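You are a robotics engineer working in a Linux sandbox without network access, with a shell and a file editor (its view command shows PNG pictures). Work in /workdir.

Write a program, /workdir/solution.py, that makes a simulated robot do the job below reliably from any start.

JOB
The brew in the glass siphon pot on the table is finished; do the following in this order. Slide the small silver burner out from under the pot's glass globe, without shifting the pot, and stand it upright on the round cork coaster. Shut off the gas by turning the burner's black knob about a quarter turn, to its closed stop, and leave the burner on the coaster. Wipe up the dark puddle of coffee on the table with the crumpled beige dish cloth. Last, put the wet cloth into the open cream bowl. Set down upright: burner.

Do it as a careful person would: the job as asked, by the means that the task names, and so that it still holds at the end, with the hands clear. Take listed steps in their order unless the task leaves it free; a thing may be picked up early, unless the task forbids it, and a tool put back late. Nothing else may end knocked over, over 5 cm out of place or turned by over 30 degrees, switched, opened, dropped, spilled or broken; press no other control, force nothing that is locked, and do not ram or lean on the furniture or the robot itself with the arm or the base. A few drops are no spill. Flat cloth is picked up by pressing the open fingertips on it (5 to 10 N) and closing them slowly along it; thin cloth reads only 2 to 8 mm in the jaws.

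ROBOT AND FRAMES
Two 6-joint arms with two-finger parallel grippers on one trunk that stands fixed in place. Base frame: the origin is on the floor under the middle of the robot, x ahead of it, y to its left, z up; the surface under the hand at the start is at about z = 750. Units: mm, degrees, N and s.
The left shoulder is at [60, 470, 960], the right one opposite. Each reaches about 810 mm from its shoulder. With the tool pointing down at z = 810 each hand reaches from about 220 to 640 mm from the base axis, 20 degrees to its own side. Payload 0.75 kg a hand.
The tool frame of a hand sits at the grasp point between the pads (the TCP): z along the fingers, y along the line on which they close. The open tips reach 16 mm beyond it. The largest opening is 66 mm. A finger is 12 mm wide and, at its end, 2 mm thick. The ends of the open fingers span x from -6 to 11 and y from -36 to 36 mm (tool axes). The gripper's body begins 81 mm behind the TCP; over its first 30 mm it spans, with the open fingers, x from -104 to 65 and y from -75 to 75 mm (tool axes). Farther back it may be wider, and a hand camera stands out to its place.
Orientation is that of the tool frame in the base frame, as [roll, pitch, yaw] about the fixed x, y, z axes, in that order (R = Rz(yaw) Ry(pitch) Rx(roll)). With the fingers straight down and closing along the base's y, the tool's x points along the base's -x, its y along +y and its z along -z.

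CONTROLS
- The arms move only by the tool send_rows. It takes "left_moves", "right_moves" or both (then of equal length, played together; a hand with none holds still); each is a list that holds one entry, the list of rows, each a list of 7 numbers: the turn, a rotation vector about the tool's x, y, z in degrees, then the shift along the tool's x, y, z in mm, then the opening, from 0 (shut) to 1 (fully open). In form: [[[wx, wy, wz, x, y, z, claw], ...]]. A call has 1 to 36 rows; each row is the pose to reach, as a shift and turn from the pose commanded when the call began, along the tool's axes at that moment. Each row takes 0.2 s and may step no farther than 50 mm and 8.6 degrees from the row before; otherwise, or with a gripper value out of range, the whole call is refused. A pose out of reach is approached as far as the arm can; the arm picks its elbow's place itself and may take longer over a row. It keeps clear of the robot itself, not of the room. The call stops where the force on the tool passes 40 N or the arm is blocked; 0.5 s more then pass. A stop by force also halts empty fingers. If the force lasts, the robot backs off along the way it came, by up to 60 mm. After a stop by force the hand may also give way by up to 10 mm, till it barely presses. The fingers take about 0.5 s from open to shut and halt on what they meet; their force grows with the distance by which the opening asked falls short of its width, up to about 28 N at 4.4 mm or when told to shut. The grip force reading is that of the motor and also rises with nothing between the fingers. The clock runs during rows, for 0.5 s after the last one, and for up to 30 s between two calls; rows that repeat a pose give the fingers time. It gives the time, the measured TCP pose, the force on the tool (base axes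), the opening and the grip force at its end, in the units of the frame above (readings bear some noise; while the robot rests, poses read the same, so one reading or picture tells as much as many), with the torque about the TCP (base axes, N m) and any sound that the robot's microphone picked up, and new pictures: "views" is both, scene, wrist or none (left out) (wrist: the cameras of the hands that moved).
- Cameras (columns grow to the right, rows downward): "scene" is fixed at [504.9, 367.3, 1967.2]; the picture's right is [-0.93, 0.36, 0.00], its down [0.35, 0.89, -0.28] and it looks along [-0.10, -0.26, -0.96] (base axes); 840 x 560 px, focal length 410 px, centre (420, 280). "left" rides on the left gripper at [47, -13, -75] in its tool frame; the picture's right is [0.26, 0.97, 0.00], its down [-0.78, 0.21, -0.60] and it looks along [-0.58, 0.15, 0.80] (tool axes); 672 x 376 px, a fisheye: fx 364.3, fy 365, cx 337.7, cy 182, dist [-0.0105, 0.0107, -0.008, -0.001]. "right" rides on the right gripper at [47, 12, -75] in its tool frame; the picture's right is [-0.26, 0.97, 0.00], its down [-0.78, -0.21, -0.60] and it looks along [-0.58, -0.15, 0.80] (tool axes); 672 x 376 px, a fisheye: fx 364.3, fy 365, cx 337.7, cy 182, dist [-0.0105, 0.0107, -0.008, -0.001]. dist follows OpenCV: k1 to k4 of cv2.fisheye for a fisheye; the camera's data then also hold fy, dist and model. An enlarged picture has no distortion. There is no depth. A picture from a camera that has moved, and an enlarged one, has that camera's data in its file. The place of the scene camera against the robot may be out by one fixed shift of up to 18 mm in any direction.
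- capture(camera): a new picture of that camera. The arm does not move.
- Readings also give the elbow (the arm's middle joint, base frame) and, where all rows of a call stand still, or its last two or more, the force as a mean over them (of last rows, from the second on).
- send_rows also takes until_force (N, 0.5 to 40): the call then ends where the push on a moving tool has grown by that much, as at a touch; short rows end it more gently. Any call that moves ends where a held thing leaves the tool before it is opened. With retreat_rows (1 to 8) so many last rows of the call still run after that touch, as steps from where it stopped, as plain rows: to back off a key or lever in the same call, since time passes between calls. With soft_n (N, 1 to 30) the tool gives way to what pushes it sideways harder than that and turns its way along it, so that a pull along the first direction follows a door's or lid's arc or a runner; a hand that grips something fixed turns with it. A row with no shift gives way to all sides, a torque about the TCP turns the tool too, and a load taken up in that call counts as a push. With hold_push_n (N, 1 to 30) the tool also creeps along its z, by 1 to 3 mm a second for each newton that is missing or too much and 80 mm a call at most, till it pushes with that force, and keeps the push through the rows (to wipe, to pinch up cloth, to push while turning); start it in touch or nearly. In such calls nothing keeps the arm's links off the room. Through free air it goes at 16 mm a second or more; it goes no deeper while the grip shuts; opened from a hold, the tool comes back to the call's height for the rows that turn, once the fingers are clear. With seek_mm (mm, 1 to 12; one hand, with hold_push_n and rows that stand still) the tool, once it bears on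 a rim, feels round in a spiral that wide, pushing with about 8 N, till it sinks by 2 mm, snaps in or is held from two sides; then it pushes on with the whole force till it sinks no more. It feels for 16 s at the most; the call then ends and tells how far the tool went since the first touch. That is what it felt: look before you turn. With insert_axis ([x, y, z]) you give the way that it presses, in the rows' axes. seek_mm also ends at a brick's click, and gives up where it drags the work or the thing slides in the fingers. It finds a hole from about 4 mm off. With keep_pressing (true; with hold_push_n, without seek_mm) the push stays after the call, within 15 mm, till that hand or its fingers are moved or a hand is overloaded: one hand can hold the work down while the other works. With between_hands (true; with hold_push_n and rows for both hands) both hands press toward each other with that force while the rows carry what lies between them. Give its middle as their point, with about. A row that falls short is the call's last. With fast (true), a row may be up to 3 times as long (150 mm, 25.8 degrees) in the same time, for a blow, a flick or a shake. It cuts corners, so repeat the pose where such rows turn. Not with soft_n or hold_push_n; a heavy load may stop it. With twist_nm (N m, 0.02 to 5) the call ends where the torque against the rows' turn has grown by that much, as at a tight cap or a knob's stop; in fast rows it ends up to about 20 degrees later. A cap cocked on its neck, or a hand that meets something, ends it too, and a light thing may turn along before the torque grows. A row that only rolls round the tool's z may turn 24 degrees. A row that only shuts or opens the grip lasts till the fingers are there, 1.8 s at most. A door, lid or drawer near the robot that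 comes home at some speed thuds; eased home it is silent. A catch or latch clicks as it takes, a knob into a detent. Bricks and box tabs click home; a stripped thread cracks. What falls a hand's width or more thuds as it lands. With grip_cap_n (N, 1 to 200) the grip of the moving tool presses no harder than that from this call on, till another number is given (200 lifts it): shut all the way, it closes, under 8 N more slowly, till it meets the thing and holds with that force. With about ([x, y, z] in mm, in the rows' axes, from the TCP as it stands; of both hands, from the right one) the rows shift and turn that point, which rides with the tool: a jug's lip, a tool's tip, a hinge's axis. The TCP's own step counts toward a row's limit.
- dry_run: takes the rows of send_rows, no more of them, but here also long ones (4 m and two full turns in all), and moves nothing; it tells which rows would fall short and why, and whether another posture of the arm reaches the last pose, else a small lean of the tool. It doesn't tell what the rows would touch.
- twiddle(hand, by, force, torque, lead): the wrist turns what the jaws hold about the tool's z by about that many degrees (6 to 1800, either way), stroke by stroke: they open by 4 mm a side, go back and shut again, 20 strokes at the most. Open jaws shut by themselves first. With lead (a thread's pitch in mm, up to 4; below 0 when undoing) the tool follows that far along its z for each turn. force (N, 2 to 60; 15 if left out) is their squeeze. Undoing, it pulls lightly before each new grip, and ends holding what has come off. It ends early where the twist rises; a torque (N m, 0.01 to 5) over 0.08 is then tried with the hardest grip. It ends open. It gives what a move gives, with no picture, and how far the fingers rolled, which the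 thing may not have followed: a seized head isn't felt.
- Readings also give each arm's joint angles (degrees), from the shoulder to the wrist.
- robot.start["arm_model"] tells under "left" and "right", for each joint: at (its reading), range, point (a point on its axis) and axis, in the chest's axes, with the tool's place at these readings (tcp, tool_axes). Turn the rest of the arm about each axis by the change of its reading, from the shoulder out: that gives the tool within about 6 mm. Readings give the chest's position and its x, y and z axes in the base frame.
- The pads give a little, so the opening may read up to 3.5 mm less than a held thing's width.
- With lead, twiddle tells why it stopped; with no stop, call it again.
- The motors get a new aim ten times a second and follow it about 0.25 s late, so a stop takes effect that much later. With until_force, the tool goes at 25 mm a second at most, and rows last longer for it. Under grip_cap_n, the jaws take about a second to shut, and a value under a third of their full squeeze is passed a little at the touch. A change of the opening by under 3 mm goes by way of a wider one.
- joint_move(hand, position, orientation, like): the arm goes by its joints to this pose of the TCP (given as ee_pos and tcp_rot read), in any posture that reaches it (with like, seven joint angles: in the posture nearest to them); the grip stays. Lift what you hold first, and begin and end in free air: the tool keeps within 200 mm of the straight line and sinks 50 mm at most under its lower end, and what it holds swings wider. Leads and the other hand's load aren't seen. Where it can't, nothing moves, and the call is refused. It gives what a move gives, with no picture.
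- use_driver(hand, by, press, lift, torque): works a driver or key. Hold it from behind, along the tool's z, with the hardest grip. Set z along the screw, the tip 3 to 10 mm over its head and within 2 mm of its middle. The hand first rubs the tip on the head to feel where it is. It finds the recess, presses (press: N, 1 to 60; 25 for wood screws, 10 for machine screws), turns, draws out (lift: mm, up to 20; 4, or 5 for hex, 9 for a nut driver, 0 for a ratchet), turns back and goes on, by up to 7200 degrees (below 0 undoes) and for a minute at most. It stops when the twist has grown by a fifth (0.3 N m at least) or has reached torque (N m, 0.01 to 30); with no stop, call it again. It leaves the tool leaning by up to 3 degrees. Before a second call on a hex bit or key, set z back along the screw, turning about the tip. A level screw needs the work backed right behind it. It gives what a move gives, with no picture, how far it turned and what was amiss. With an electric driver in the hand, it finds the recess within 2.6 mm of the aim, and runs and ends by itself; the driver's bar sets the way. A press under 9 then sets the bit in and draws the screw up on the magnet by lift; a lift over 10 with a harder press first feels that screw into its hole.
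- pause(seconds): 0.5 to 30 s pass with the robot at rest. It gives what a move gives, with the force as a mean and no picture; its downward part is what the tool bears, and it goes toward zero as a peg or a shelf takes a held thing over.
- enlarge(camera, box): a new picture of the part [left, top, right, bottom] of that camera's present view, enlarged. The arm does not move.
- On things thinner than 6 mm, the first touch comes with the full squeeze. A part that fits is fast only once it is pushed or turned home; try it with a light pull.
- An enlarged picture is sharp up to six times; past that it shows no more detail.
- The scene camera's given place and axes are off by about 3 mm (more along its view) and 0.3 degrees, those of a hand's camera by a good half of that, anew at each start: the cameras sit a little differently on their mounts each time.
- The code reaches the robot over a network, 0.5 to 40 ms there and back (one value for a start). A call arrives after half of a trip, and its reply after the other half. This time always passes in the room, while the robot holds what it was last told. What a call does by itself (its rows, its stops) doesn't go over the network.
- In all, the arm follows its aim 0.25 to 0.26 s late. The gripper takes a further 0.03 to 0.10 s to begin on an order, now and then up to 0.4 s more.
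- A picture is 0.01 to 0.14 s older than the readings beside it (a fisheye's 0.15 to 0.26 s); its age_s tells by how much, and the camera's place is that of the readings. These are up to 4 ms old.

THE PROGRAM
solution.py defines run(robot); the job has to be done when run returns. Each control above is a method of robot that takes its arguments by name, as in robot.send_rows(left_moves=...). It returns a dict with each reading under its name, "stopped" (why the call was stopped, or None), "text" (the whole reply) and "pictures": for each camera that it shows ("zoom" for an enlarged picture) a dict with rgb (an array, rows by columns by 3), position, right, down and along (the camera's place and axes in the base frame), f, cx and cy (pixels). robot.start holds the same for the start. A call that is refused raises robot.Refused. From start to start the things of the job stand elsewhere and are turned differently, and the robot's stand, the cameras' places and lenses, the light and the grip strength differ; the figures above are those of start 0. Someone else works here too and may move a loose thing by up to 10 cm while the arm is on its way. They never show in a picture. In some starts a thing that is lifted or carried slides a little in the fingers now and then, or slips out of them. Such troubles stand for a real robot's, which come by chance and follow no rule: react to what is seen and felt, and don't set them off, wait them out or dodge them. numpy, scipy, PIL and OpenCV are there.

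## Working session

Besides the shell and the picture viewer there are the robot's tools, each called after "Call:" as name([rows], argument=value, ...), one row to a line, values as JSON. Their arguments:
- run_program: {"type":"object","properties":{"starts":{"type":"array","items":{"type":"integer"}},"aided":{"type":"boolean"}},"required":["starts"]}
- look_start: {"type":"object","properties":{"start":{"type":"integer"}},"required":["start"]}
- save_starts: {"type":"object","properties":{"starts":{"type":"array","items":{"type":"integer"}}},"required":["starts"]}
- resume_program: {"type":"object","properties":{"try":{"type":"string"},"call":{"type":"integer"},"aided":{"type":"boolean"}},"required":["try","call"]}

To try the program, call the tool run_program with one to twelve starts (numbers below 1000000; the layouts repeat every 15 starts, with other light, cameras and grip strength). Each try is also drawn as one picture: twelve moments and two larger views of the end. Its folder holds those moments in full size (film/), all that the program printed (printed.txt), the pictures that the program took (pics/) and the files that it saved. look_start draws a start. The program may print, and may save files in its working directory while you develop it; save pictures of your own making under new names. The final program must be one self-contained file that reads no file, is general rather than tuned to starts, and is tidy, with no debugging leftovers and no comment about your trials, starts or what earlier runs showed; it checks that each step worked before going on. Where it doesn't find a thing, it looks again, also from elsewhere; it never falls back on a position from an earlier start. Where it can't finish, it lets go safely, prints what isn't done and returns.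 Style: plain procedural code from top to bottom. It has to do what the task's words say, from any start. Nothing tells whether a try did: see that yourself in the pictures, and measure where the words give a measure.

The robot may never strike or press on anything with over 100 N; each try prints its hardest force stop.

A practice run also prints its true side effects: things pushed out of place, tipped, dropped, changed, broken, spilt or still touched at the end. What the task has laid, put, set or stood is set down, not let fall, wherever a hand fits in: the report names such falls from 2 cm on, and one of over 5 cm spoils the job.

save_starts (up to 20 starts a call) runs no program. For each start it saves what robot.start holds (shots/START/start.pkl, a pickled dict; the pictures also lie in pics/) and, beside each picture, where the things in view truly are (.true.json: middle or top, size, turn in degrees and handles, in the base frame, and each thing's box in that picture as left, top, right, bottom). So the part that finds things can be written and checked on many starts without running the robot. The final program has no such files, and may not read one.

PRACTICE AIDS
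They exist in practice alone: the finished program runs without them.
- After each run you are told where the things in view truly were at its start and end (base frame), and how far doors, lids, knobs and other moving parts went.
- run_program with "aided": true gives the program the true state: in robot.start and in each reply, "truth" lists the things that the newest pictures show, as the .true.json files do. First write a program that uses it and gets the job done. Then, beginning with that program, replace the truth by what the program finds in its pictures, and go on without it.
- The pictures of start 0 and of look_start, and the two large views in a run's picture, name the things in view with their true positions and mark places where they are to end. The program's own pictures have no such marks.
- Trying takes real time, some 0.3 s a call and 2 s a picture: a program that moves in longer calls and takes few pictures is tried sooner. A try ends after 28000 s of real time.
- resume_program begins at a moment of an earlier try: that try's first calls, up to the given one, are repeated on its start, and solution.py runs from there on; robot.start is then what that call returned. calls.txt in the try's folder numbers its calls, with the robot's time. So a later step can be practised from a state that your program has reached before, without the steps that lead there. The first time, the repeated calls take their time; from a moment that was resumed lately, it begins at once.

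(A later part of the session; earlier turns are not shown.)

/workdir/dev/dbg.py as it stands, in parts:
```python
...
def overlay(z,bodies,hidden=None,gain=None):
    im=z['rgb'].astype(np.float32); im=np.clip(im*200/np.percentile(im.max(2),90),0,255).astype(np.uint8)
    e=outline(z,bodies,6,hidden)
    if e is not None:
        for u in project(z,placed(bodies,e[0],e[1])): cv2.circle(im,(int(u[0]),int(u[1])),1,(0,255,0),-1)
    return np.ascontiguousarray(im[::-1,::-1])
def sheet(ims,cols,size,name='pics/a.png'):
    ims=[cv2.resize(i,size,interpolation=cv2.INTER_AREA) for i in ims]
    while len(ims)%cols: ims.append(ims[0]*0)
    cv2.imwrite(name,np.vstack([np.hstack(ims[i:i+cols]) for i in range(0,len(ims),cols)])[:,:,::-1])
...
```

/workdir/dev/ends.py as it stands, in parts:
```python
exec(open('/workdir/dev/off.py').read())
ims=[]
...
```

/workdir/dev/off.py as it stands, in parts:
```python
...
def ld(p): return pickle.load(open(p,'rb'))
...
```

```bash
cd /workdir; sed -n 1,330p dev/job.py
```

```text
# ---------------------------------------------------------------- finding things

POT_VIEWS, CLOTH_VIEWS = (20, 50, -80), (-80, 60, -60, 25)


def over(place):
    """Fingers down, for the left hand at this place."""
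    return tool_axes(heading_of(place - SHOULDER["left"]), 90)


def park_left(heading):
    p = SHOULDER["left"] + 320 * level(heading) + 100 * UP
    if np.linalg.norm(pose("left")[0] - p) > 30:
        swing_to("left", p, over(p))


def park_right():
    p = SHOULDER["right"] + 400 * level(10) + 60 * UP
    if np.linalg.norm(pose("right")[0] - p) > 30:
        swing_to("right", p, tool_axes(10, 10))


def search(name, finder, headings):
    """Look over the table, with the left arm moved to one heading after another, until the finder has an answer."""
    for heading in headings:
        park_left(heading)
        found = finder(capture("scene"))
        if found is not None:
            return found
    raise GiveUp("the %s cannot be found" % name)


def find_pot(picture):
    axis, score = chamber_in(picture)
    if score < 0.2:
        return None
    axis, yaw, score = foot_in(scene_zoom(axis + 20 * UP, 110), axis)
    return (axis, yaw) if score > 0.8 else None


def find_coaster(picture):
    place, score = coaster_in(picture, WORK_MIDDLE, WORK_HALF, 3.0)
    if score < 0.1:
        return None
    place, score = coaster_in(scene_zoom(place, 110), place, 12, 1.0)
    return place if score > 0.15 else None


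def find_burner(picture, job):
    """The burner anywhere on the table, also where the pot half hides it."""
    guesses = [burner_in(picture, WORK_MIDDLE - [50, 200, 0], 0, 300, 180)[0],
               job["pot"] + 100 * level(heading_of(job["pot"] - picture["position"]))]
    place, yaw, score = max((burner_in(scene_zoom(guess, 130), guess, 0, 50, 180) for guess in guesses), key=lambda f: f[2])
    return (place, yaw) if score > 0.36 else None


def find_bowl(picture):
    place, score = bowl_in(picture, WORK_MIDDLE, WORK_HALF, 3.0)
    return place if score > 0.25 else None


def see_burner(hand, bodies, reach, radius, height, yaws=(0,)):
    """The bodies as the hand's camera finds them, or None."""
    picture = close_up(hand, ball(bodies[0][1] + height * UP, radius))
    hidden = finger_mask(picture, hand)
    for wider in (0, 10):
        found, quality = match(picture, bodies, reach + wider, hidden, yaws)
        if quality > 0.42:
            return found
    return None


# ---------------------------------------------------------------- the burner

HEAD = np.array([0.0, 0.0, 76.5])
# While sliding out: distance from the pot's axis and the height that the globe allows there.
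WAY_OUT = [(4, 2), (9, 2.5), (16, 3.5), (30, 6), (44, 11), (60, 15), (100, 17)]
CARRY_HEIGHT = TABLE + 17
# Only a level hand fits under the globe, and only a steep one clears the robot's base short of this x.
LEVEL, STEEP, BASE_CLEAR = 8, 45, 340
# Level fingers take the head at their upper edge, so that they stay clear of the globe.
HEAD_IN_HAND = {LEVEL: np.array([-2.0, 0.0, 9.0]), STEEP: np.array([0.5, 0.0, 8.0])}
BURNER_SEEN = 0.45


def wanted_yaw(coaster):
    """The knob is to point at the left arm, but farther outward where that hand would meet the robot's base."""
    return min(heading_of(SHOULDER["left"] - coaster), 60 + max(coaster[0] - 245, 0) / 2.35) - 90


def head_pose(burner, heading, pitch, back):
    """The right hand's pose for pinching the burner's head, drawn back by some mm."""
    _, p, R = burner
    axes = Rotation.align_vectors([R[:, 2]], [UP])[0].as_matrix() @ tool_axes(heading, pitch)
    return p + R @ HEAD - back * level(heading) - axes @ HEAD_IN_HAND[pitch], axes


def leave_burner(pot):
    """Let go, and draw the right hand back from under the globe, or else up."""
    set_grip("right", max(state["grip"]["right"], 0.65), 5)
    state["loaded"]["right"] = False
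    p, R = pose("right")
    heading, pitch = heading_of(R[:, 2]), np.degrees(np.arcsin(-R[2, 2]))
    back, up = (55, 12) if apart(p, pot) < 110 else (12, 40)
    steer("right", p - back * level(heading) + up * UP, R, mm=12)
    steer("right", p - (back + 50) * level(heading) + 110 * UP, tool_axes(heading, max(15, pitch - 15)), 1.0)


def grasp_burner(job, heading, pitch):
    """Pinch the burner's head. Gives the burner's foot as the right arm has it, or None with the hand drawn back."""
    place, yaw = job["burner"]
    under_pot = apart(place, job["pot"]) < 3
    expected = [(parts, place, turn(UP * yaw)) for parts in ([BURNER, POT] if under_pot else [BURNER])]
    height, look = (90, 22) if pitch == LEVEL else (120, 38)
    if np.linalg.norm(pose("right")[0] - place) > 260:
        swing_to("right", place - 200 * level(heading) + 200 * UP, tool_axes(heading, look - 7))
    else:
        aim_anew("right")
    for back, up, aside in ((115, 0, 0), (135, -8, 10), (125, 15, -10)):
        steer("right", place - back * level(heading + aside) + (height + up) * UP, tool_axes(heading + aside, look), 1.0, rest=2)
        bodies = see_burner("right", expected, 36, 95, 85 if under_pot else 50, (0,) if under_pot else (-10, 0, 10))
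        if bodies:
            break
    else:
        return None
    if not under_pot:
        place = at_height(bodies[0][1], place[2])
        place, yaw, score = burner_in(scene_zoom(place, 130), place, turn_vector(bodies[0][2])[2], 48, 12)
        if score > BURNER_SEEN:
            job["burner"] = place, yaw
    for back in (55, 22, 0, 0, 0):
        if not steer("right", *head_pose(bodies[0], heading, pitch, back), mm=12, within=1.2, rest=2):
            break
        bodies = see_burner("right", bodies, 6, 55, 75 if pitch == LEVEL else 60)
        if not bodies:
            break
        off = head_pose(bodies[0], heading, pitch, 0)[0] - pose("right")[0]
        if np.linalg.norm(off * [0.6, 0.6, 1]) < 1.6:
            set_grip("right", 0.0, 8, grip_cap_n=22)
            if 21 < opening("right") < 30:
                return bodies[0][1]
            break
    leave_burner(job["pot"])
    return None


def holding_pose(load, foot, yaw):
    """The right hand's pose that has the held burner's foot at a place in the scene."""
    Q = turn(UP * (yaw - load["yaw"]))
    return foot + load["offset"] + Q @ load["hand"], Q @ load["axes"]


def carry_burner(load, foot, yaw, **options):
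    """False if the move was stopped, or if the burner has left the fingers."""
    return steer("right", *holding_pose(load, foot, yaw), **options) and opening("right") > 8


def held_burner(load):
    """Foot and yaw of the burner in the scene, as long as it sits in the right hand."""
    p, R = pose("right")
    turned = turn_vector(R @ load["axes"].T)[2]
    return p - turn(UP * turned) @ load["hand"] - load["offset"], load["yaw"] + turned


def slide_out(load, job):
    """Draw the burner out through the open side of the pot's foot, lower if it drags; elsewhere, just lift it."""
    foot, yaw = held_burner(load)
    if apart(foot, job["pot"]) > 90:
        return carry_burner(load, at_height(foot, CARRY_HEIGHT), yaw, mm=4)
    out, lower = -level(job["pot yaw"]), 0
    for distance, height in WAY_OUT:
        if distance > (foot - job["pot"]) @ out + 2:
            place = job["pot"] + distance * out + max(height - lower, -1) * UP
            if not carry_burner(load, place, yaw, mm=4):
                return False
            if apart(held_burner(load)[0], place) > 4:
                lower += 2.5
    return True


def bring_aside(load, job):
    """Carry the burner to a free spot, turned so that a steep hand can take it anew beside its spark wire."""
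    spots = [job["pot"] - 152 * level(job["pot yaw"] + aside) for aside in (25, 40, 10, -5, -20, -35)]
    spot = max(spots, key=lambda spot: min(apart(spot, job["coaster"]), 100))
    yaw = np.clip(-22, load["yaw"] - 22, load["yaw"] + 22)
    return carry_burner(load, at_height(spot, CARRY_HEIGHT), yaw, mm=10, degrees=3, rest=2)


def room_needed(load, coaster, yaw):
    """How far beyond the coaster's middle the burner has to stand for the hands to clear the robot's base."""
    for out in range(4 if coaster[0] < 250 else 0, 20 if coaster[0] < BASE_CLEAR else 1, 3):
        if can_reach("right", *holding_pose(load, at_height(coaster, TABLE - 8) + [out - 4, 0, 0], yaw), 0.65):
            break
    return np.array([out, 0.0, 0.0])


def bring_over_coaster(load, job):
    """Carry the burner low to the coaster and centre it there by the scene camera."""
    yaw = load["yaw"] + np.clip(wrap(wanted_yaw(job["coaster"]) - load["yaw"]), -45, 45)
    for attempt in range(6):
        job["room"] = room_needed(load, job["coaster"], yaw)
        if not carry_burner(load, at_height(job["coaster"] + job["room"], CARRY_HEIGHT), yaw, mm=15, degrees=3, within=2, rest=2):
            return False
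        foot = held_burner(load)[0]
        picture = scene_zoom(job["coaster"], 110)
        burner, seen_yaw, score = burner_in(picture, foot, yaw, 27)
        askew = wrap(seen_yaw - yaw) if score > BURNER_SEEN else 0.0
        if score > BURNER_SEEN:
            load["offset"] = load["offset"] + at_height(foot - burner, 0)
            load["yaw"] += askew
        coaster, score = coaster_in(picture, job["coaster"], 30, 1.0, inner=42)
        if score > 0.12:
            job["coaster"] = coaster
        else:
            glance_at_coaster(job)
        if apart(held_burner(load)[0], job["coaster"] + job["room"]) < 3.5 + attempt and abs(askew) < 5 + 2 * attempt:
            break
    return True


def glance_at_coaster(job):
    """Follow the coaster if it has been moved, as far as the arms let it show."""
    coaster, score = coaster_in(capture("scene"), job["coaster"], 120, 2.0)
    if score > 0.15:
        job["coaster"] = coaster


def pot_clearance(job, heading):
    """How far the open hand stays from the pot when it comes to the burner along this heading."""
    ahead, beside = (job["pot"] - job["burner"][0]) @ np.column_stack([level(heading), level(heading + 90)])
    return np.hypot(max(ahead - 20, 0), max(abs(beside) - np.interp(ahead, [-50, 20], [75, 36]), 0)) - 50


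def way_to_pinch(job):
    """The right hand's heading and pitch for taking the burner."""
    (place, yaw), coaster = job["burner"], job["coaster"]
    radial = heading_of(place - SHOULDER["right"])
    if apart(place, job["pot"]) < 90:
        return job["pot yaw"] + np.clip(wrap(radial - 10 - job["pot yaw"]), -35, 35), LEVEL
    best = heading_of(coaster - SHOULDER["right"]) + 45 - wrap(wanted_yaw(coaster) - yaw)
    steep = [(heading, STEEP) for heading in (np.clip(best, radial + 42, radial + 56), radial + 42, radial + 28)]
    flat = [(radial - back, LEVEL) for back in (10, 30, 50) if place[0] > BASE_CLEAR]
    ways = flat + steep if coaster[0] > BASE_CLEAR else steep + flat
    return max(ways, key=lambda way: min(pot_clearance(job, way[0]), 20))


def move_burner(job):
    """Take the burner once, and stand it on the coaster or, where that needs a steep hand, on the way there."""
    heading, pitch = way_to_pinch(job)
    foot = grasp_burner(job, heading, pitch)
    if foot is None:
        return
    (p, R), (place, yaw) = pose("right"), job["burner"]
    load = {"hand": p - foot, "axes": R, "yaw": yaw, "offset": foot - place}
    state["loaded"]["right"] = True
    if slide_out(load, job):
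        glance_at_coaster(job)
        if pitch == LEVEL and job["coaster"][0] < BASE_CLEAR:
            bring_aside(load, job)
        else:
            bring_over_coaster(load, job)
    job["burner"] = held_burner(load)
    if opening("right") > 8:
        p, R = pose("right")
        touch_down("right", p - 3 * UP, R, p[2] - 32, 2.5, 3.0)
    leave_burner(job["pot"])


def locate_burner(job):
    """Note where the burner now stands, and make sure of the coaster if the burner should be on it."""
    place, yaw = job["burner"]
    place = at_height(place, COASTER_TOP if apart(place, job["coaster"]) < 60 else TABLE)
    picture = scene_zoom(place, 110)
    found, found_yaw, score = burner_in(picture, place, yaw, 36)
    if score < 0.6:
        park_right()
        picture = scene_zoom(place, 200)
        found, found_yaw, score = burner_in(picture, place, yaw, 125, 180)
    if score > BURNER_SEEN and apart(found, job["pot"]) > 12:
        job["burner"] = found, found_yaw
    elif apart(place, job["pot"]) < 90:
        job["pot"], job["pot yaw"] = search("pot", find_pot, POT_VIEWS)
        job["burner"] = (job["pot"], job["pot yaw"]) if apart(place, job["pot"]) < 12 else (place, yaw)
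    else:
        job["burner"] = search("upright burner", lambda picture: find_burner(picture, job), POT_VIEWS)
    coaster, score = coaster_in(picture, job["burner"][0], 30, 1.0, inner=42)
    if score > 0.12:
        job["coaster"] = coaster
    elif apart(job["burner"][0], job["coaster"]) < 60:
        park_right()
        job["coaster"] = search("coaster", find_coaster, POT_VIEWS)


def burner_to_coaster(job, mm, degrees):
    """Move the burner until it is seen upright that near to the coaster's middle and to the wanted yaw."""
    for _ in range(9):
        place, yaw = job["burner"]
        off = min(apart(place, [job["coaster"], job["coaster"] + job["room"]]))
        if off < mm and abs(wrap(yaw - wanted_yaw(job["coaster"]))) < degrees:
            park_right()
            return
        if off < 22:
            mm, degrees = min(mm + 5, 22), degrees + 4
        move_burner(job)
        locate_burner(job)
    raise GiveUp("the burner does not get onto the coaster")


# ---------------------------------------------------------------- the knob

KNOB_IN_HAND = np.array([3.0, 0.0, 12.5])
KNOB_READY = SHOULDER["left"] + 420 * level(-70) + 20 * UP, tool_axes(-70, 10)


def knob_pose(burner, back, roll):
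    """The left hand's pose for pinching the knob, drawn back by some mm and rolled about the knob's axis."""
    _, p, R = burner
    axes = R @ turn([0, -roll, 0]) @ tool_axes(-90, 25)
    return p + R @ [0, 38.5 + back, 39 + 0.4 * back] - axes @ KNOB_IN_HAND, axes


def reach_for_knob(job):
    """Bring the left hand before the knob. Gives the burner as that hand's camera finds it, or None."""
    expected = (BURNER, job["burner"][0], turn(UP * job["burner"][1]))
    swing_to("left", *KNOB_READY)
    p, R = knob_pose(expected, 110, 0)
    steer("left", at_height(p, 930), R)
    for back, roll in ((110, 0), (125, 10)):
```

```bash
cd /workdir; sed -n 330,640p dev/job.py; cat dev/log.py dev/dbg.py dev/x2.py
```

```text
    for back, roll in ((110, 0), (125, 10)):
        steer("left", *knob_pose(expected, back, roll), 1.0, rest=2)
        bodies = see_burner("left", [expected], 36, 85, 45, (-10, 0, 10))
        if bodies:
            return bodies[0]
    return None


def see_knob(burner):
    """The burner as the left camera finds it from close by, and its knob's angle; None if either stays unclear."""
    for back, roll in ((35, 0), (48, 12), (42, -12)):
        steer("left", *knob_pose(burner, back, roll), 0.8, mm=15, rest=2)
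        bodies = see_burner("left", [burner], 6, 55, 45)
        if bodies:
            _, p, R = burner = bodies[0]
            angle, score = knob_angle(close_up("left", ball(p + R @ [0, 45, 39], 20)), burner)
            if score > 0.42:
                return burner, angle
    return None, None


def stroke_rolls(burner, stroke):
    """The first and last roll of a stroke, shifted or cut to what the arm can reach beside the robot's base."""
    poses = {roll: knob_pose(burner, 0, roll) for roll in range(-35, 36, 7)}
    free = [roll for roll, (p, R) in poses.items() if can_reach("left", p - [5, 0, 0], R, 0.55)]
    if len(free) < 3:
        raise GiveUp("the knob is out of the left hand's reach")
    first = max(free[0], min(-stroke / 2, free[-1] - stroke))
    return first, min(first + stroke, free[-1])


def turn_knob(burner, first, last, force):
    """One stroke toward the closed stop. The grip is light, so that it slips at the stop. Gives the burner or None."""
    for back in (15, 0, 0, 0):
        if not steer("left", *knob_pose(burner, back, first), 0.55, mm=12, within=1.2, rest=2):
            return None
        bodies = see_burner("left", [burner], 6, 55, 45)
        if not bodies:
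            return None
        burner = bodies[0]
        if np.linalg.norm(knob_pose(burner, 0, first)[0] - pose("left")[0]) < 2.3:
            set_grip("left", 0.0, 7, grip_cap_n=force)
            if 12 < opening("left") < 20:
                for rolls in np.linspace(first, last, 15)[1:].reshape(2, 7):
                    if not glide("left", [knob_pose(burner, 0, roll) for roll in rolls]):
                        break
            set_grip("left", 0.55, 5)
            steer("left", *knob_pose(burner, 15, last - 4), mm=10)
            return burner
    return None


def close_knob(burner):
    """Turn the knob until a stroke has run past its stop and its blade is seen upright. False if that fails."""
    force, aimed = 5, None
    for _ in range(10):
        burner, angle = see_knob(burner)
        if burner is None:
            return False
        if aimed is not None and aimed < -8 and angle < 6:
            return True
        if aimed is not None and angle > max(aimed, 0) + 15:
            force = min(force + 3, 14)
        first, last = stroke_rolls(burner, min(max(angle, 0) + 18, 56))
        burner, aimed = turn_knob(burner, first, last, force), angle - (last - first)
        if burner is None:
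            return False
    return False


def shut_gas(job):
    """Close the knob, and see to it that the burner stands on the coaster before each go and afterwards."""
    for _ in range(5):
        burner = reach_for_knob(job)
        shut = burner is not None and close_knob(burner)
        p, R = pose("left")
        heading = heading_of(R[:, 2])
        steer("left", at_height(p - (55 if p[2] < 835 else 0) * level(heading), 880), tool_axes(heading, 25))
        steer("left", *KNOB_READY)
        park_left(-80)
        locate_burner(job)
        burner_to_coaster(job, 14, 180 if shut else 12)
        if shut:
            return
    raise GiveUp("the knob does not get to its stop")


# ---------------------------------------------------------------- the cloth

CLOTH_HEIGHT = TABLE + 360


def left_to(place, z, **options):
    """Take the left hand, fingers down, to a height over a place. False if it was stopped."""
    return steer("left", at_height(place, z), over(place), **options)


def carry_cloth(place, z, **options):
    return left_to(place, z, **{"mm": 22, **options}) and opening("left") > 1.5


def measure_offset(puddle):
    """How far the left arm's places lie from the scene camera's, from the puddle as both see it."""
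    middle = puddle.mean(axis=0)
    for back, z in ((70, 860), (90, 900)):
        left_to(middle - back * level(heading_of(middle - SHOULDER["left"])), z, rest=2)
        shift, fit = patch_shift("left", puddle, dark, 45)
        if fit > 0.4:
            return shift
    return np.zeros(3)


def cloth_share(picture, bowl):
    """How much of the bowl's middle shows cloth."""
    places = grid_round(at_height(bowl, TABLE + 50), 45, 3.0)
    return (beige(picture, places) & (tints(picture, places)[0] < 1.12))[apart(places, bowl) < 45].mean()


def find_cloth(picture, job):
    """The bowl, and the patch of table that the cloth covers (None if it lies in the bowl)."""
    bowl = find_bowl(picture)
    if bowl is None or arm_cover(picture, grid_round(bowl, 35, 10.0)).any():
        return None
    patch = cloth_in(picture, [(bowl, BOWL_SHAPE), (job["pot"], POT_SHAPE), (job["coaster"], COASTER_SHAPE)])
    if cloth_share(picture, bowl) > 0.5 and (patch is None or apart(patch, bowl).min() > 120):
        return bowl, None
    if patch is None or arm_cover(picture, patch[::7] + circle(12, 6)[:, None]).any():
        return None
    return bowl, patch


def look_for_cloth(job):
    job["bowl"], patch = search("cloth", lambda picture: find_cloth(picture, job), CLOTH_VIEWS)
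    return patch


def pinch_cloth(place, start):
    """Press the open fingertips on the cloth, close them slowly and lift it."""
    touch_down("left", at_height(place, start), over(place), TABLE - 5, 5.0, 4.0)
    for grip in np.linspace(state["grip"]["left"], 0, 7)[1:]:
        set_grip("left", grip, 1, grip_cap_n=200)
    set_grip("left", 0.0, 3)
    return carry_cloth(place, 900, mm=15)


def pick_cloth(job):
    for _ in range(5):
        if pose("left")[0][2] < 970 or state["grip"]["left"] < 1:
            left_to(pose("left")[0], max(pose("left")[0][2], 1000), grip=1.0)
        patch = look_for_cloth(job)
        if job["offset"] is None:
            job["offset"] = measure_offset(job["puddle"])
        place = job["bowl"] if patch is None else patch[apart(patch, patch.mean(axis=0)).argmin()]
        place = place + job["offset"]
        left_to(place, 930, grip=0.7 if patch is None else 1.0)
        if patch is not None:
            left_to(place, 850, rest=2)
            shift, fit = patch_shift("left", patch + job["offset"], beige, 120)
            if fit < 0.5 or np.linalg.norm(shift) > 35:
                continue
        if pinch_cloth(place, 800):
            return
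    raise GiveUp("the cloth cannot be picked up")


def strokes_over(places, across):
    """A path back and forth over the places; `across` is the heading in which its lines follow each other."""
    u, v = level(across), level(across + 90)
    first, last = (places @ u).min(), (places @ u).max()
    path = []
    for k, row in enumerate(np.linspace(first - 8, last + 8, int(np.ceil((last - first + 16) / 15)) + 1)):
        along = places[np.abs(places @ u - row) < 16] @ v
        if len(along):
            path += [row * u + end * v for end in [along.min() - 16, along.max() + 16][::(-1) ** k]]
    return path


def wipe_over(places, across):
    """Press the cloth on the middle of the places, then rub over them all. False if the cloth is lost."""
    middle = places.mean(axis=0)
    R = over(middle)
    if not (carry_cloth(middle, max(pose("left")[0][2], 900)) and carry_cloth(middle, 810)):
        return False
    z = touch_down("left", at_height(middle, 800), R, TABLE - 5, 5.0, 4.0) - 4
    set_grip("left", 0.0, 6)
    corners = [(at_height(corner, z), R) for corner in [middle] + strokes_over(places, across) + [middle]]
    poses = [step for a, b in zip(corners, corners[1:]) for step in line(a, b, 11.0)]
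    for first in range(0, len(poses), 30):
        if not glide("left", poses[first:first + 30], free=False) or opening("left") < 1.5:
            return False
    return carry_cloth(middle, CLOTH_HEIGHT)


def look_at_site(job):
    """Hold the cloth aside and give what is left of the puddle; None if the cloth is lost on the way."""
    middle = job["puddle"].mean(axis=0)
    heading = heading_of(middle - SHOULDER["left"])
    for aside in (45, 65):
        if not carry_cloth(SHOULDER["left"] + 440 * level(heading + aside), CLOTH_HEIGHT, mm=30, rest=2):
            return None
        if not arm_cover(state["lens"]["scene"], middle + circle(90, 16)).any():
            break
    return stains_in(scene_zoom(middle, 130), job["puddle"])


def wipe_puddle(job):
    places, wipes = job["puddle"], 0
    for _ in range(8):
        if not 1.5 < opening("left") < 25:
            pick_cloth(job)
        left_over = wipe_over(places + job["offset"], 90 * (wipes % 2)) and look_at_site(job)
        if left_over:
            wipes += 1
            wet, places = left_over
            if len(wet) < 10 and len(places) < 150 * wipes ** 2:
                return
    raise GiveUp("the puddle does not come off")


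def lower_into_bowl(job):
    """Lower the cloth in a spiral, which draws its corners over the rim. False if it is lost before it is down."""
    if not carry_cloth(pose("left")[0], CLOTH_HEIGHT) or not carry_cloth(job["bowl"] + job["offset"], CLOTH_HEIGHT):
        return False
    stages = [(CLOTH_HEIGHT, 1000, 0), (1000, 920, 30), (920, 860, 24)]
    for _ in range(3):
        for top, bottom, radius in stages:
            middle = job["bowl"] + job["offset"]
            poses = [(at_height(middle + radius * min(1, 5 * s, 5 * (1 - s)) * level(540 * s), top + (bottom - top) * s), over(middle))
                     for s in np.linspace(0, 1, 25 if radius else 7)[1:]]
            if not glide("left", poses, rest=2) or opening("left") < 1.5:
                return False
            seen, score = bowl_in(scene_zoom(job["bowl"], 190), job["bowl"], 110, 2.0)
            if score > 0.12 and apart(seen, job["bowl"]) > 12:
                job["bowl"] = seen
                if not (carry_cloth(middle, CLOTH_HEIGHT) and carry_cloth(seen + job["offset"], CLOTH_HEIGHT)):
                    return False
                break
        else:
            touch_down("left", at_height(middle, 845), over(middle), TABLE + 45, 12.0, 5.0)
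            set_grip("left", 0.55, 4)
            return left_to(middle, 980, mm=15)
    return False


def cloth_to_bowl(job):
    for _ in range(4):
        if not 1.5 < opening("left") < 25:
            pick_cloth(job)
        if lower_into_bowl(job) and look_for_cloth(job) is None:
            return
    raise GiveUp("the cloth does not get into the bowl")


# ---------------------------------------------------------------- the job

def survey():
    """Move the arms aside and find the things."""
    calibrated = {hand: calibrate_camera(hand) for hand in SHOULDER}
    park_left(20)
    park_right()
    for hand in SHOULDER:
        if not calibrated[hand]:
            calibrate_camera(hand)
    pot, yaw = search("pot", find_pot, POT_VIEWS)
    return {"pot": pot, "pot yaw": yaw, "burner": (pot, yaw), "room": np.zeros(3), "offset": None,
            "coaster": search("coaster", find_coaster, POT_VIEWS)}


def let_go():
    """Put down whatever a hand still holds, and raise both hands."""
    for hand in SHOULDER:
        p, R = pose(hand)
        if state["grip"][hand] == 0 and opening(hand) > 1.5 and (hand == "right" or R[2, 2] < -0.8):
            touch_down(hand, p, R, TABLE + (60 if hand == "right" else 20), 3.0 if hand == "right" else 15.0, 4.0)
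        state["loaded"][hand] = False
        set_grip(hand, 1.0, 4)
        if pose(hand)[0][2] < 930:
            p = pose(hand)[0] - 70 * at_height(R[:, 2], 0)
            steer(hand, p + 15 * UP, R, mm=15)
            steer(hand, at_height(p, 950), R)


def run(robot):
    begin(robot)
    to_do = ["burner onto the coaster", "gas shut off", "puddle wiped up", "cloth into the bowl"]
    try:
        job = survey()
        burner_to_coaster(job, 9, 10)
        to_do.pop(0)
        shut_gas(job)
        to_do.pop(0)
        others = [job["pot"], job["coaster"]]
        job["puddle"] = search("puddle", lambda picture: puddle_in(picture, others), CLOTH_VIEWS)
        wipe_puddle(job)
        to_do.pop(0)
        cloth_to_bowl(job)
        print("The job is done.")
    except (GiveUp, robot.Refused) as trouble:
        print("Stopping: %s. Not done: %s." % (trouble, "; ".join(to_do)))
        try:
            let_go()
        except (GiveUp, robot.Refused) as trouble:
            print("The hands could not be drawn clear: %s." % trouble)

# ---- development wrappers
import functools,time as _time
_LOG=open('log.txt','w')
def _fmt(v,d=0):
    if isinstance(v,dict): return '{..}' if ('rgb' in v or len(v)>9 or d>0 or 'cap' in v) else '{'+' '.join(f'{k}:{_fmt(x,d+1)}' for k,x in v.items())+'}'
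    if isinstance(v,np.ndarray):
        if v.shape==(3,3): return 'R'+str(turn_vector(v).round(1))
        return str(v.round(1)) if v.size<=7 else f'<{v.shape} mean {v.reshape(-1,v.shape[-1]).mean(0).round(0) if v.ndim==2 and v.shape[-1]==3 and len(v) else ""}>'
    if isinstance(v,(list,tuple)): return '('+' '.join(_fmt(x,d+1) for x in v[:4])+')'
    if isinstance(v,(float,np.floating)): return f'{v:.2f}'
    return 'f' if callable(v) else str(v)
def log(*a): print(f"{state['reading']['t']:6.1f}",*a,file=_LOG,flush=True)
def _wrap(name,args=True):
    f=globals()[name]
    @functools.wraps(f)
    def g(*a,**k):
        t0=_time.process_time(); r=f(*a,**k); dt=_time.process_time()-t0
        log(name,_fmt(a) if args else '','->',_fmt(r),f'[{dt:.1f}s]' if dt>1.5 else ''); return r
    globals()[name]=g
for _n in 'calibrate_camera chamber_in foot_in coaster_in bowl_in cloth_in puddle_in stains_in burner_in patch_shift knob_angle cloth_share grasp_burner slide_out bring_aside room_needed bring_over_coaster way_to_pinch find_burner reach_for_knob close_knob stroke_rolls turn_knob measure_offset pinch_cloth wipe_over lower_into_bowl'.split(): _wrap(_n,False)
for _n in 'touch_down park_left'.split(): _wrap(_n)
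_match=match; _N=[0]
def match(z,bodies,reach,hidden=None,yaws=(0,)):
    b,q=_match(z,bodies,reach,hidden,yaws); _N[0]+=1
    dump(f'see{_N[0]}',dict(z=z,b=b,b0=bodies,hid=hidden,q=q,reach=reach,yaws=yaws))
    log('match',_N[0],'reach',reach,'q %.2f'%q,b[0][1].round(1),turn_vector(b[0][2]).round(1),'moved',(b[0][1]-bodies[0][1]).round(1)); return b,q
_steer=steer
def steer(hand,p,R,*a,**k):
    r=_steer(hand,p,R,*a,**k); log('  steer',hand[0],np.round(p),'err',(pose(hand)[0]-p).round(1),'F',np.round(reading(hand,'wrist_force')),'op',opening(hand),'j5 %.0f'%reading(hand,'joint angles')[5],'L',state['learnt'][hand][:,1:3].ravel().round(1),'' if r else 'STOP'); return r
_call=call
def call(name,**a):
    r=_call(name,**a)
    if 'out of reach' in r.get('text',''): log('SHORT',[l for l in r['text'].splitlines() if 'out of reach' in l])
    if r.get('stopped'): log('STOPPED',name,r['stopped'])
    if 'sound' in r.get('text','').lower() or 'thud' in r.get('text','').lower(): log('SOUND',[l for l in r['text'].splitlines() if 'sound' in l.lower() or 'thud' in l.lower()])
    if name=='joint_move': log('  swing',a['hand'][0],np.round(a['position']),'q',reading(a['hand'],'joint angles')[JOINTS].round())
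    if name in('enlarge','capture'): state['npic']=state.get('npic',0)+1; log('    pic',state['npic'],name,a['camera'])
    return r
_sg=set_grip
def set_grip(hand,g,*a,**k):
    r=_sg(hand,g,*a,**k); log('  grip',hand[0],'%.2f'%g,'op',opening(hand),reading(hand,'grip_force'),pose(hand)[0].round(1)); return r
import pickle
np.set_printoptions(precision=1, suppress=True, linewidth=200)
def show(hand,tag=''):
    r=state['reading']; p,R=pose(hand); pa,Ra=state['aim'][hand]
    print(tag,'t',r['t'],hand,p,'aim-p',pa-p,turn_vector(Ra@R.T),'F',r[hand+'_wrist_force'],'op',r[hand+'_opening'],r[hand+'_grip_force'],'q',reading(hand,'joint angles')[JOINTS],r['stopped'])
def dump(name,obj):
    pickle.dump(obj,open(name+'.pkl','wb'))
def truth(name):
    for t in state['reading'].get('truth',[]):
        if t['name']==name: return t
def overlay(z,bodies,hidden=None,gain=None):
    im=z['rgb'].astype(np.float32); im=np.clip(im*200/np.percentile(im.max(2),90),0,255).astype(np.uint8)
    e=outline(z,bodies,6,hidden)
    if e is not None:
        for u in project(z,placed(bodies,e[0],e[1])): cv2.circle(im,(int(u[0]),int(u[1])),1,(0,255,0),-1)
    return np.ascontiguousarray(im[::-1,::-1])
def sheet(ims,cols,size,name='pics/a.png'):
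    ims=[cv2.resize(i,size,interpolation=cv2.INTER_AREA) for i in ims]
    while len(ims)%cols: ims.append(ims[0]*0)
    cv2.imwrite(name,np.vstack([np.hstack(ims[i:i+cols]) for i in range(0,len(ims),cols)])[:,:,::-1])
def snap(name,X,r=70,cam='scene'):
    z=close_up(cam,ball(np.array(X,float),r)); im=z['rgb'] if cam=='scene' else z['rgb'][::-1,::-1]; cv2.imwrite(name+'.png',im[:,:,::-1]); dump(name,z)
def shot(name,cam):
    z=call('capture',camera=cam)['pictures'][cam]; im=z['rgb'] if cam=='scene' else z['rgb'][::-1,::-1]; cv2.imwrite(name+'.png',im[:,:,::-1]); dump(name,z)
_cb=carry_burner; _K=[0]
def carry_burner(load,foot,yaw,**o):
    r=_cb(load,foot,yaw,**o); _K[0]+=1
    p,R=pose('right'); z=close_up('right',ball(p+R@[15,0,10],38)); cv2.imwrite('h%02d.png'%_K[0],z['rgb'][::-1,::-1,::-1]); return r
def run(robot):
    begin(robot); job=survey(); move_burner(job)
```

```bash
cd /workdir; cat runs/023_start10/log.txt | cut -c1-220; ls runs/023_start10 runs/023_start10/pics; cat dev/off.py
```

```text
   0.0     pic 1 enlarge left
   0.0 calibrate_camera  -> True 
   0.0     pic 2 enlarge right
   0.0 calibrate_camera  -> True 
   2.8   swing l [ 361.  579. 1060.] q [-20.  -6.  99.   0.  89.   0.]
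   2.8 park_left (20) -> None 
   6.2   swing r [ 454. -401. 1020.] q [ 10. -12. 148.  -0. -34.   0.]
   6.2 park_left (20) -> None 
   6.2     pic 3 capture scene
   6.2 chamber_in  -> ([590.  16. 750.] 0.30) 
   6.2     pic 4 enlarge scene
   6.2 foot_in  -> ([590.9  19.6 750. ] 0.50 2.12) 
   6.2 park_left (20) -> None 
   6.2     pic 5 capture scene
   6.2 coaster_in  -> ([429. -79. 756.] 0.68) 
   6.2     pic 6 enlarge scene
   6.2 coaster_in  -> ([430. -78. 756.] 0.76) 
   6.2 way_to_pinch  -> (32.68 8) 
   8.7   swing r [423. -88. 950.] q [ 54.  17. 123.  35. -38. -23.]
  10.9   steer r [494. -42. 840.] err [1.2 0.5 0.2] F [-11. -11.   7.] op 66.1 j5 -32 L [ 0.   0.2 -0.1  0. ] 
  10.9     pic 7 enlarge right
  10.9 match 1 reach 36 q 0.44 [594.2  -2.6 779. ] [-0.7 -0.3  1.6] moved [  3.3 -22.2  29. ]
  19.9   steer r [540. -36. 855.] err [-0.1 -0.5  0.3] F [ 8.  9. -9.] op 66.1 j5 -45 L [-0.4  0.4 -0.2  0. ] 
  19.9     pic 8 enlarge right
  19.9 match 2 reach 6 q 0.34 [600.8  -5.2 780.1] [-8.2 -2.9 11.7] moved [ 6.6 -2.6  1.1]
  19.9 match 3 reach 16 q 0.43 [602.1  -3.8 779.9] [-2.6 -0.9 -0.5] moved [ 7.8 -1.1  0.9]
  31.0   steer r [575. -17. 856.] err [ 0.4 -1.8 -2.4] F [ -5.  -7. -10.] op 65.8 j5 -37 L [-1.  -0.3 -0.2 -0.3] 
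  31.0     pic 9 enlarge right
  31.0 match 4 reach 6 q 0.47 [604.5  -4.  776. ] [-1.3 -0.7  1. ] moved [ 2.4 -0.3 -4. ]
  40.4   steer r [596.  -7. 852.] err [ 0.4 -1.1 -0.5] F [-14. -15.  10.] op 65.8 j5 -34 L [-0.8 -0.4  0.1 -0.2] 
  40.4     pic 10 enlarge right
  40.4 match 5 reach 6 q 0.38 [610.7  -1.6 773.6] [-1.4 -0.8  3. ] moved [ 6.3  2.5 -2.4]
  40.4 match 6 reach 16 q 0.48 [611.  -21.1 778.7] [-2.8 -2.4 -0.8] moved [  6.5 -17.    2.7]
  47.1   steer r [600. -22. 854.] err [-0.3  0.6 -0.1] F [ 16.  15. -12.] op 66.1 j5 -36 L [-0.6 -0.2 -0.1 -0.4] 
  47.1     pic 11 enlarge right
  47.1 match 7 reach 6 q 0.50 [612.5 -20.7 778.3] [ -2.7  -1.6 -10.2] moved [ 1.6  0.4 -0.4]
  54.0   steer r [603. -22. 854.] err [-0.2  0.7 -0.7] F [-1. -0.  3.] op 66.1 j5 -33 L [-0.5 -0.2 -0.1 -0.1] 
  54.0     pic 12 enlarge right
  54.0 match 8 reach 6 q 0.42 [610.7 -27.8 784.4] [ -8.1  -4.8 -21.8] moved [-1.9 -7.2  6.1]
  56.8   grip r 1.00 op 66.1 0.1 [603.1 -21.7 852.3]
  58.7   steer r [556. -51. 864.] err [-2.7  4.6 -0.2] F [ 13.  12. -12.] op 66.1 j5 -42 L [-0.7 -0.2 -0.1  0.1] 
  60.5   steer r [514. -77. 962.] err [0.1 0.2 1.5] F [13. 11. -8.] op 66.1 j5 -27 L [-0.5 -0.2 -0.1  0.2] 
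  60.5 grasp_burner  -> None [10.4s]
runs/023_start10:
calls.txt
film
film.png
log.txt
pics
printed.txt
see1.pkl
see2.pkl
see3.pkl
see4.pkl
see5.pkl
see6.pkl
see7.pkl
see8.pkl
solution.py

runs/023_start10/pics:
000_left.json
000_left.png
000_right.json
000_right.png
000_scene.json
000_scene.png
001_zoom.json
001_zoom.png
002_zoom.json
002_zoom.png
006_scene.json
006_scene.png
007_zoom.json
007_zoom.png
008_scene.json
008_scene.png
009_zoom.json
009_zoom.png
012_zoom.json
012_zoom.png
020_zoom.json
020_zoom.png
029_zoom.json
029_zoom.png
037_zoom.json
037_zoom.png
042_zoom.json
042_zoom.png
048_zoom.json
048_zoom.png
import pickle,json,glob,sys
for f in ('core','vis','scene','dbg'):
    try: exec(open(f'/workdir/dev/{f}.py').read())
    except FileNotFoundError: pass
def start(s):
    st=pickle.load(open(f'/workdir/shots/{s}/start.pkl','rb'))
    T={}
    for f in glob.glob(f'/workdir/shots/{s}/pics/*.true.json'):
        j=json.load(open(f)); j=j if isinstance(j,list) else j.get('things',j)
        for t in j: T[t['name']]=t
    class Rb: start=st
    begin(Rb)
    return st,T
def ld(p): return pickle.load(open(p,'rb'))
def ldpic(f):
    j=json.load(open(f[:-4]+'.json')); j['rgb']=cv2.imread(f)[:,:,::-1].copy()
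    for k in ('position','right','down','along'): j[k]=np.array(j[k],float)
    return j
```

```bash
cd /workdir; cat > dev/v1.py <<'E'
exec(open('/workdir/dev/off.py').read())
run=sys.argv[1]; ns=[int(a) for a in sys.argv[2:]]
ims=[]
for n in ns:
    d=ld(f'runs/{run}/see{n}.pkl'); im=overlay(d['z'],d['b'],d['hid']); cv2.putText(im,f"{n} q{d['q']:.2f}",(10,40),0,1.3,(255,0,0),3); ims.append(im)
sheet(ims,3 if len(ims)>4 else 2,(600,480) if len(ims)>4 else (800,640))
E
python3 dev/v1.py 023_start10 1 3 4 5 6 7; cat runs/023_start10/printed.txt
```

```text
(no output)
```

View /workdir/pics/a.png

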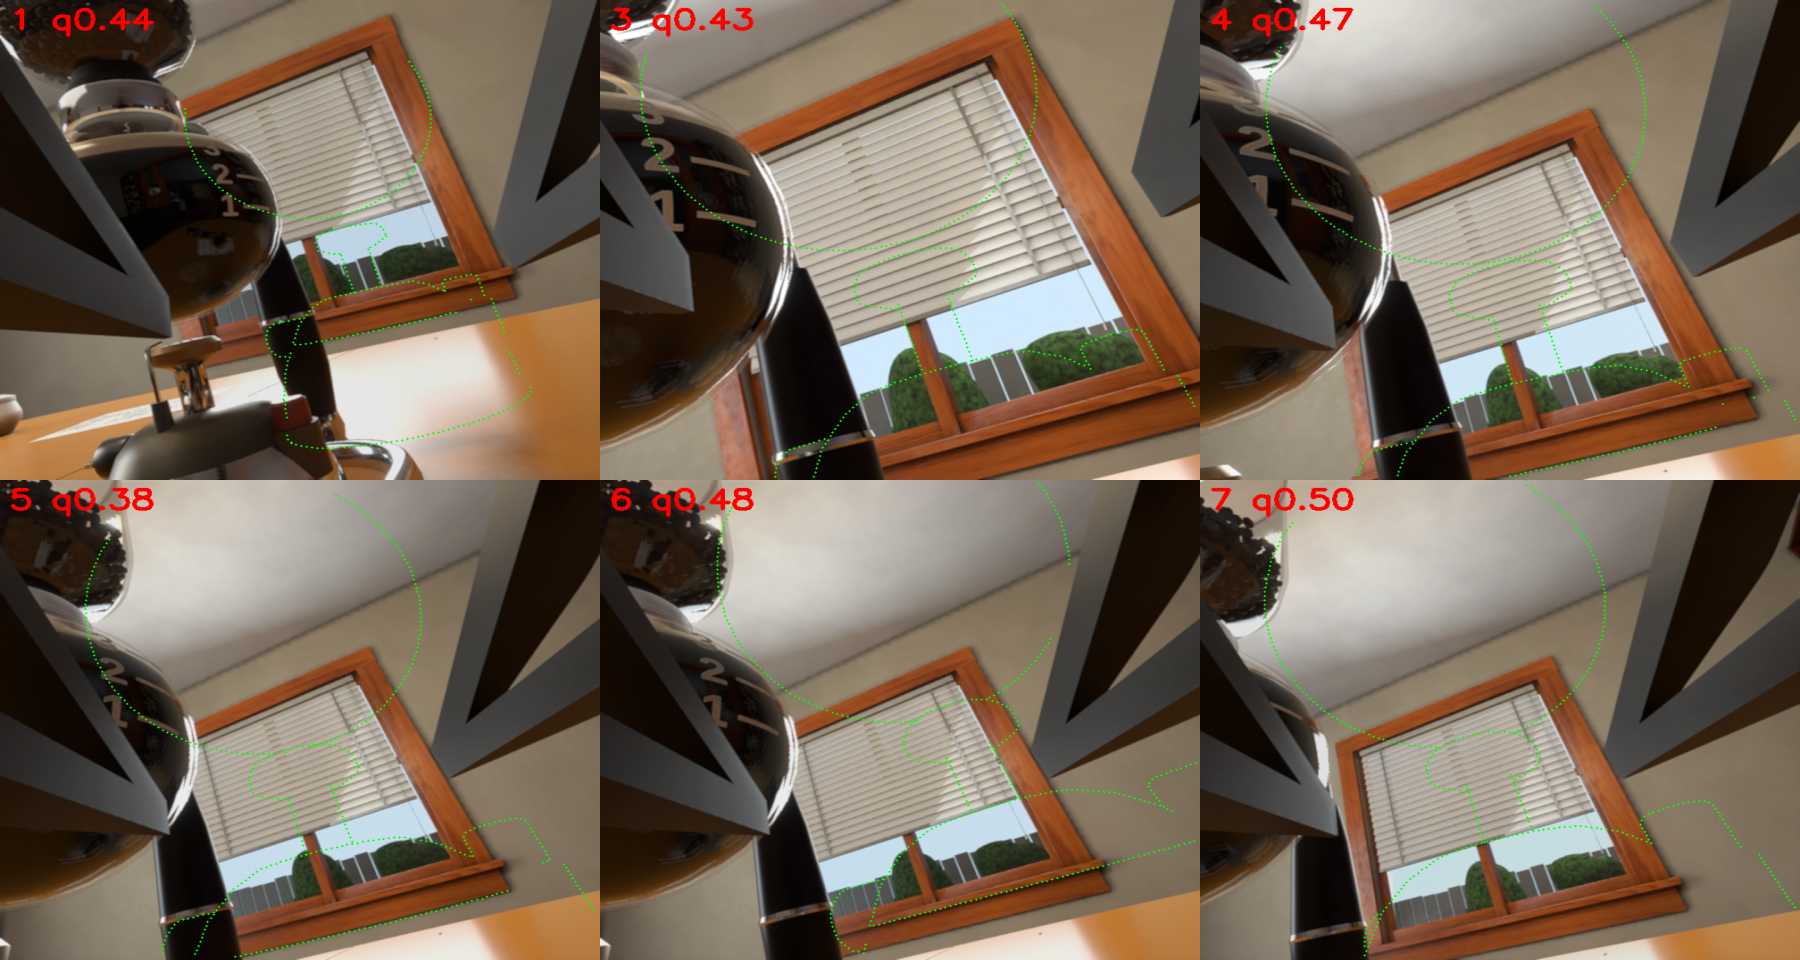

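```bash
cd /workdir; for r in runs/*; do n=$(ls $r/see*.pkl 2>/dev/null | wc -l); [ $n -gt 0 ] && echo -n "$(basename $r):$n "; done; echo; nproc; free -g | head -2; cat > dev/d1.py <<'E'
exec(open('/workdir/dev/off.py').read())
import os,re
rows=[]
for f in sorted(glob.glob('runs/*/see*.pkl')):
    d=ld(f)
    if not isinstance(d,dict) or 'q' not in d: continue
    rows.append((f,d['q'],d.get('reach'),len(d['b']),sorted(d.keys())))
import collections
print(collections.Counter((r[0].split('/')[1][:3],tuple(r[4])) for r in rows))
print(np.histogram([r[1] for r in rows],bins=np.arange(0,1.01,.05))[0])
for r in rows:
    if r[2] and r[2]>20: print(r[0][5:],'%.2f'%r[1],r[2],r[3],end=' | ')
E
python3 dev/d1.py
```

```text
007_start0:6 008_start0:11 013_start0:14 014_start1:12 014_start2:12 014_start3:43 019_start11:12 019_start3:21 020_start11:17 020_start13:12 020_start5:17 020_start8:21 021_start11:17 021_start12:18 021_start26:16 021_start4:7 022_start10:18 022_start26:17 022_start4:18 022_start6:21 022_start7:21 022_start9:23 023_start10:8 023_start6:5 
2
               total        used        free      shared  buff/cache   available
Mem:               3           0           3           0           0           3
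Counter({('022', ('b', 'b0', 'hid', 'q', 'reach', 'yaws', 'z')): 118, ('014', ('b', 'b0', 'hid', 'q', 'reach', 'yaws', 'z')): 67, ('020', ('b', 'b0', 'hid', 'q', 'reach', 'yaws', 'z')): 67, ('021', ('b', 'b0', 'hid', 'q', 'reach', 'yaws', 'z')): 58, ('019', ('b', 'b0', 'hid', 'q', 'reach', 'yaws', 'z')): 33, ('013', ('b', 'b0', 'hid', 'q', 'reach', 'yaws', 'z')): 14, ('023', ('b', 'b0', 'hid', 'q', 'reach', 'yaws', 'z')): 13, ('008', ('b', 'b0', 'hid', 'q', 'z')): 11, ('007', ('b', 'b0', 'hid', 'q', 'z')): 6})
[  0   0   0   0   1   3   7   1   5   5  22  59  91 110  56  22   5   0   0   0]
013_start0/see1.pkl 0.71 36 2 | 013_start0/see6.pkl 0.71 36 1 | 014_start1/see1.pkl 0.69 36 2 | 014_start1/see5.pkl 0.63 36 1 | 014_start2/see1.pkl 0.62 36 2 | 014_start2/see5.pkl 0.67 36 1 | 014_start3/see1.pkl 0.67 36 2 | 014_start3/see12.pkl 0.77 36 1 | 014_start3/see14.pkl 0.80 36 1 | 014_start3/see20.pkl 0.80 36 1 | 014_start3/see26.pkl 0.81 36 1 | 014_start3/see32.pkl 0.70 36 1 | 014_start3/see38.pkl 0.80 36 1 | 014_start3/see40.pkl 0.82 36 1 | 014_start3/see42.pkl 0.77 36 1 | 014_start3/see6.pkl 0.71 36 1 | 019_start11/see1.pkl 0.71 36 2 | 019_start11/see11.pkl 0.57 36 1 | 019_start11/see7.pkl 0.62 36 1 | 019_start3/see1.pkl 0.68 36 2 | 019_start3/see14.pkl 0.67 36 1 | 019_start3/see6.pkl 0.69 36 1 | 019_start3/see9.pkl 0.71 36 1 | 020_start11/see1.pkl 0.70 36 2 | 020_start11/see12.pkl 0.76 36 1 | 020_start11/see13.pkl 0.75 36 1 | 020_start11/see14.pkl 0.76 36 1 | 020_start11/see15.pkl 0.74 36 1 | 020_start11/see16.pkl 0.77 36 1 | 020_start11/see17.pkl 0.74 36 1 | 020_start11/see6.pkl 0.67 36 1 | 020_start13/see1.pkl 0.63 36 2 | 020_start13/see5.pkl 0.65 36 1 | 020_start5/see1.pkl 0.64 36 2 | 020_start5/see5.pkl 0.74 36 1 | 020_start5/see9.pkl 0.60 36 1 | 020_start8/see1.pkl 0.67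 36 2 | 020_start8/see10.pkl 0.73 36 1 | 020_start8/see14.pkl 0.55 36 1 | 020_start8/see6.pkl 0.58 36 1 | 021_start11/see1.pkl 0.73 36 2 | 021_start11/see10.pkl 0.61 36 1 | 021_start11/see6.pkl 0.74 36 1 | 021_start12/see1.pkl 0.68 36 2 | 021_start12/see10.pkl 0.68 36 1 | 021_start12/see5.pkl 0.73 36 1 | 021_start26/see1.pkl 0.67 36 2 | 021_start26/see13.pkl 0.62 36 1 | 021_start26/see5.pkl 0.75 36 1 | 021_start26/see9.pkl 0.62 36 1 | 021_start4/see1.pkl 0.67 36 2 | 021_start4/see5.pkl 0.70 36 1 | 022_start10/see1.pkl 0.41 36 2 | 022_start10/see11.pkl 0.66 36 1 | 022_start10/see2.pkl 0.66 46 2 | 022_start10/see6.pkl 0.26 36 1 | 022_start10/see7.pkl 0.73 46 1 | 022_start26/see1.pkl 0.66 36 2 | 022_start26/see10.pkl 0.61 36 1 | 022_start26/see6.pkl 0.76 36 1 | 022_start4/see1.pkl 0.66 36 2 | 022_start4/see5.pkl 0.73 36 1 | 022_start4/see9.pkl 0.68 36 1 | 022_start6/see1.pkl 0.70 36 2 | 022_start6/see10.pkl 0.71 36 1 | 022_start6/see14.pkl 0.56 36 1 | 022_start6/see6.pkl 0.68 36 1 | 022_start7/see1.pkl 0.67 36 2 | 022_start7/see12.pkl 0.67 36 1 | 022_start7/see6.pkl 0.66 36 1 | 022_start9/see1.pkl 0.64 36 2 | 022_start9/see10.pkl 0.35 46 1 | 022_start9/see11.pkl 0.30 36 1 | 022_start9/see12.pkl 0.30 46 1 | 022_start9/see13.pkl 0.33 36 1 | 022_start9/see14.pkl 0.43 46 1 | 022_start9/see5.pkl 0.69 36 1 | 022_start9/see9.pkl 0.33 36 1 | 023_start10/see1.pkl 0.44 36 2 | 023_start6/see1.pkl 0.70 36 2 | 
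```

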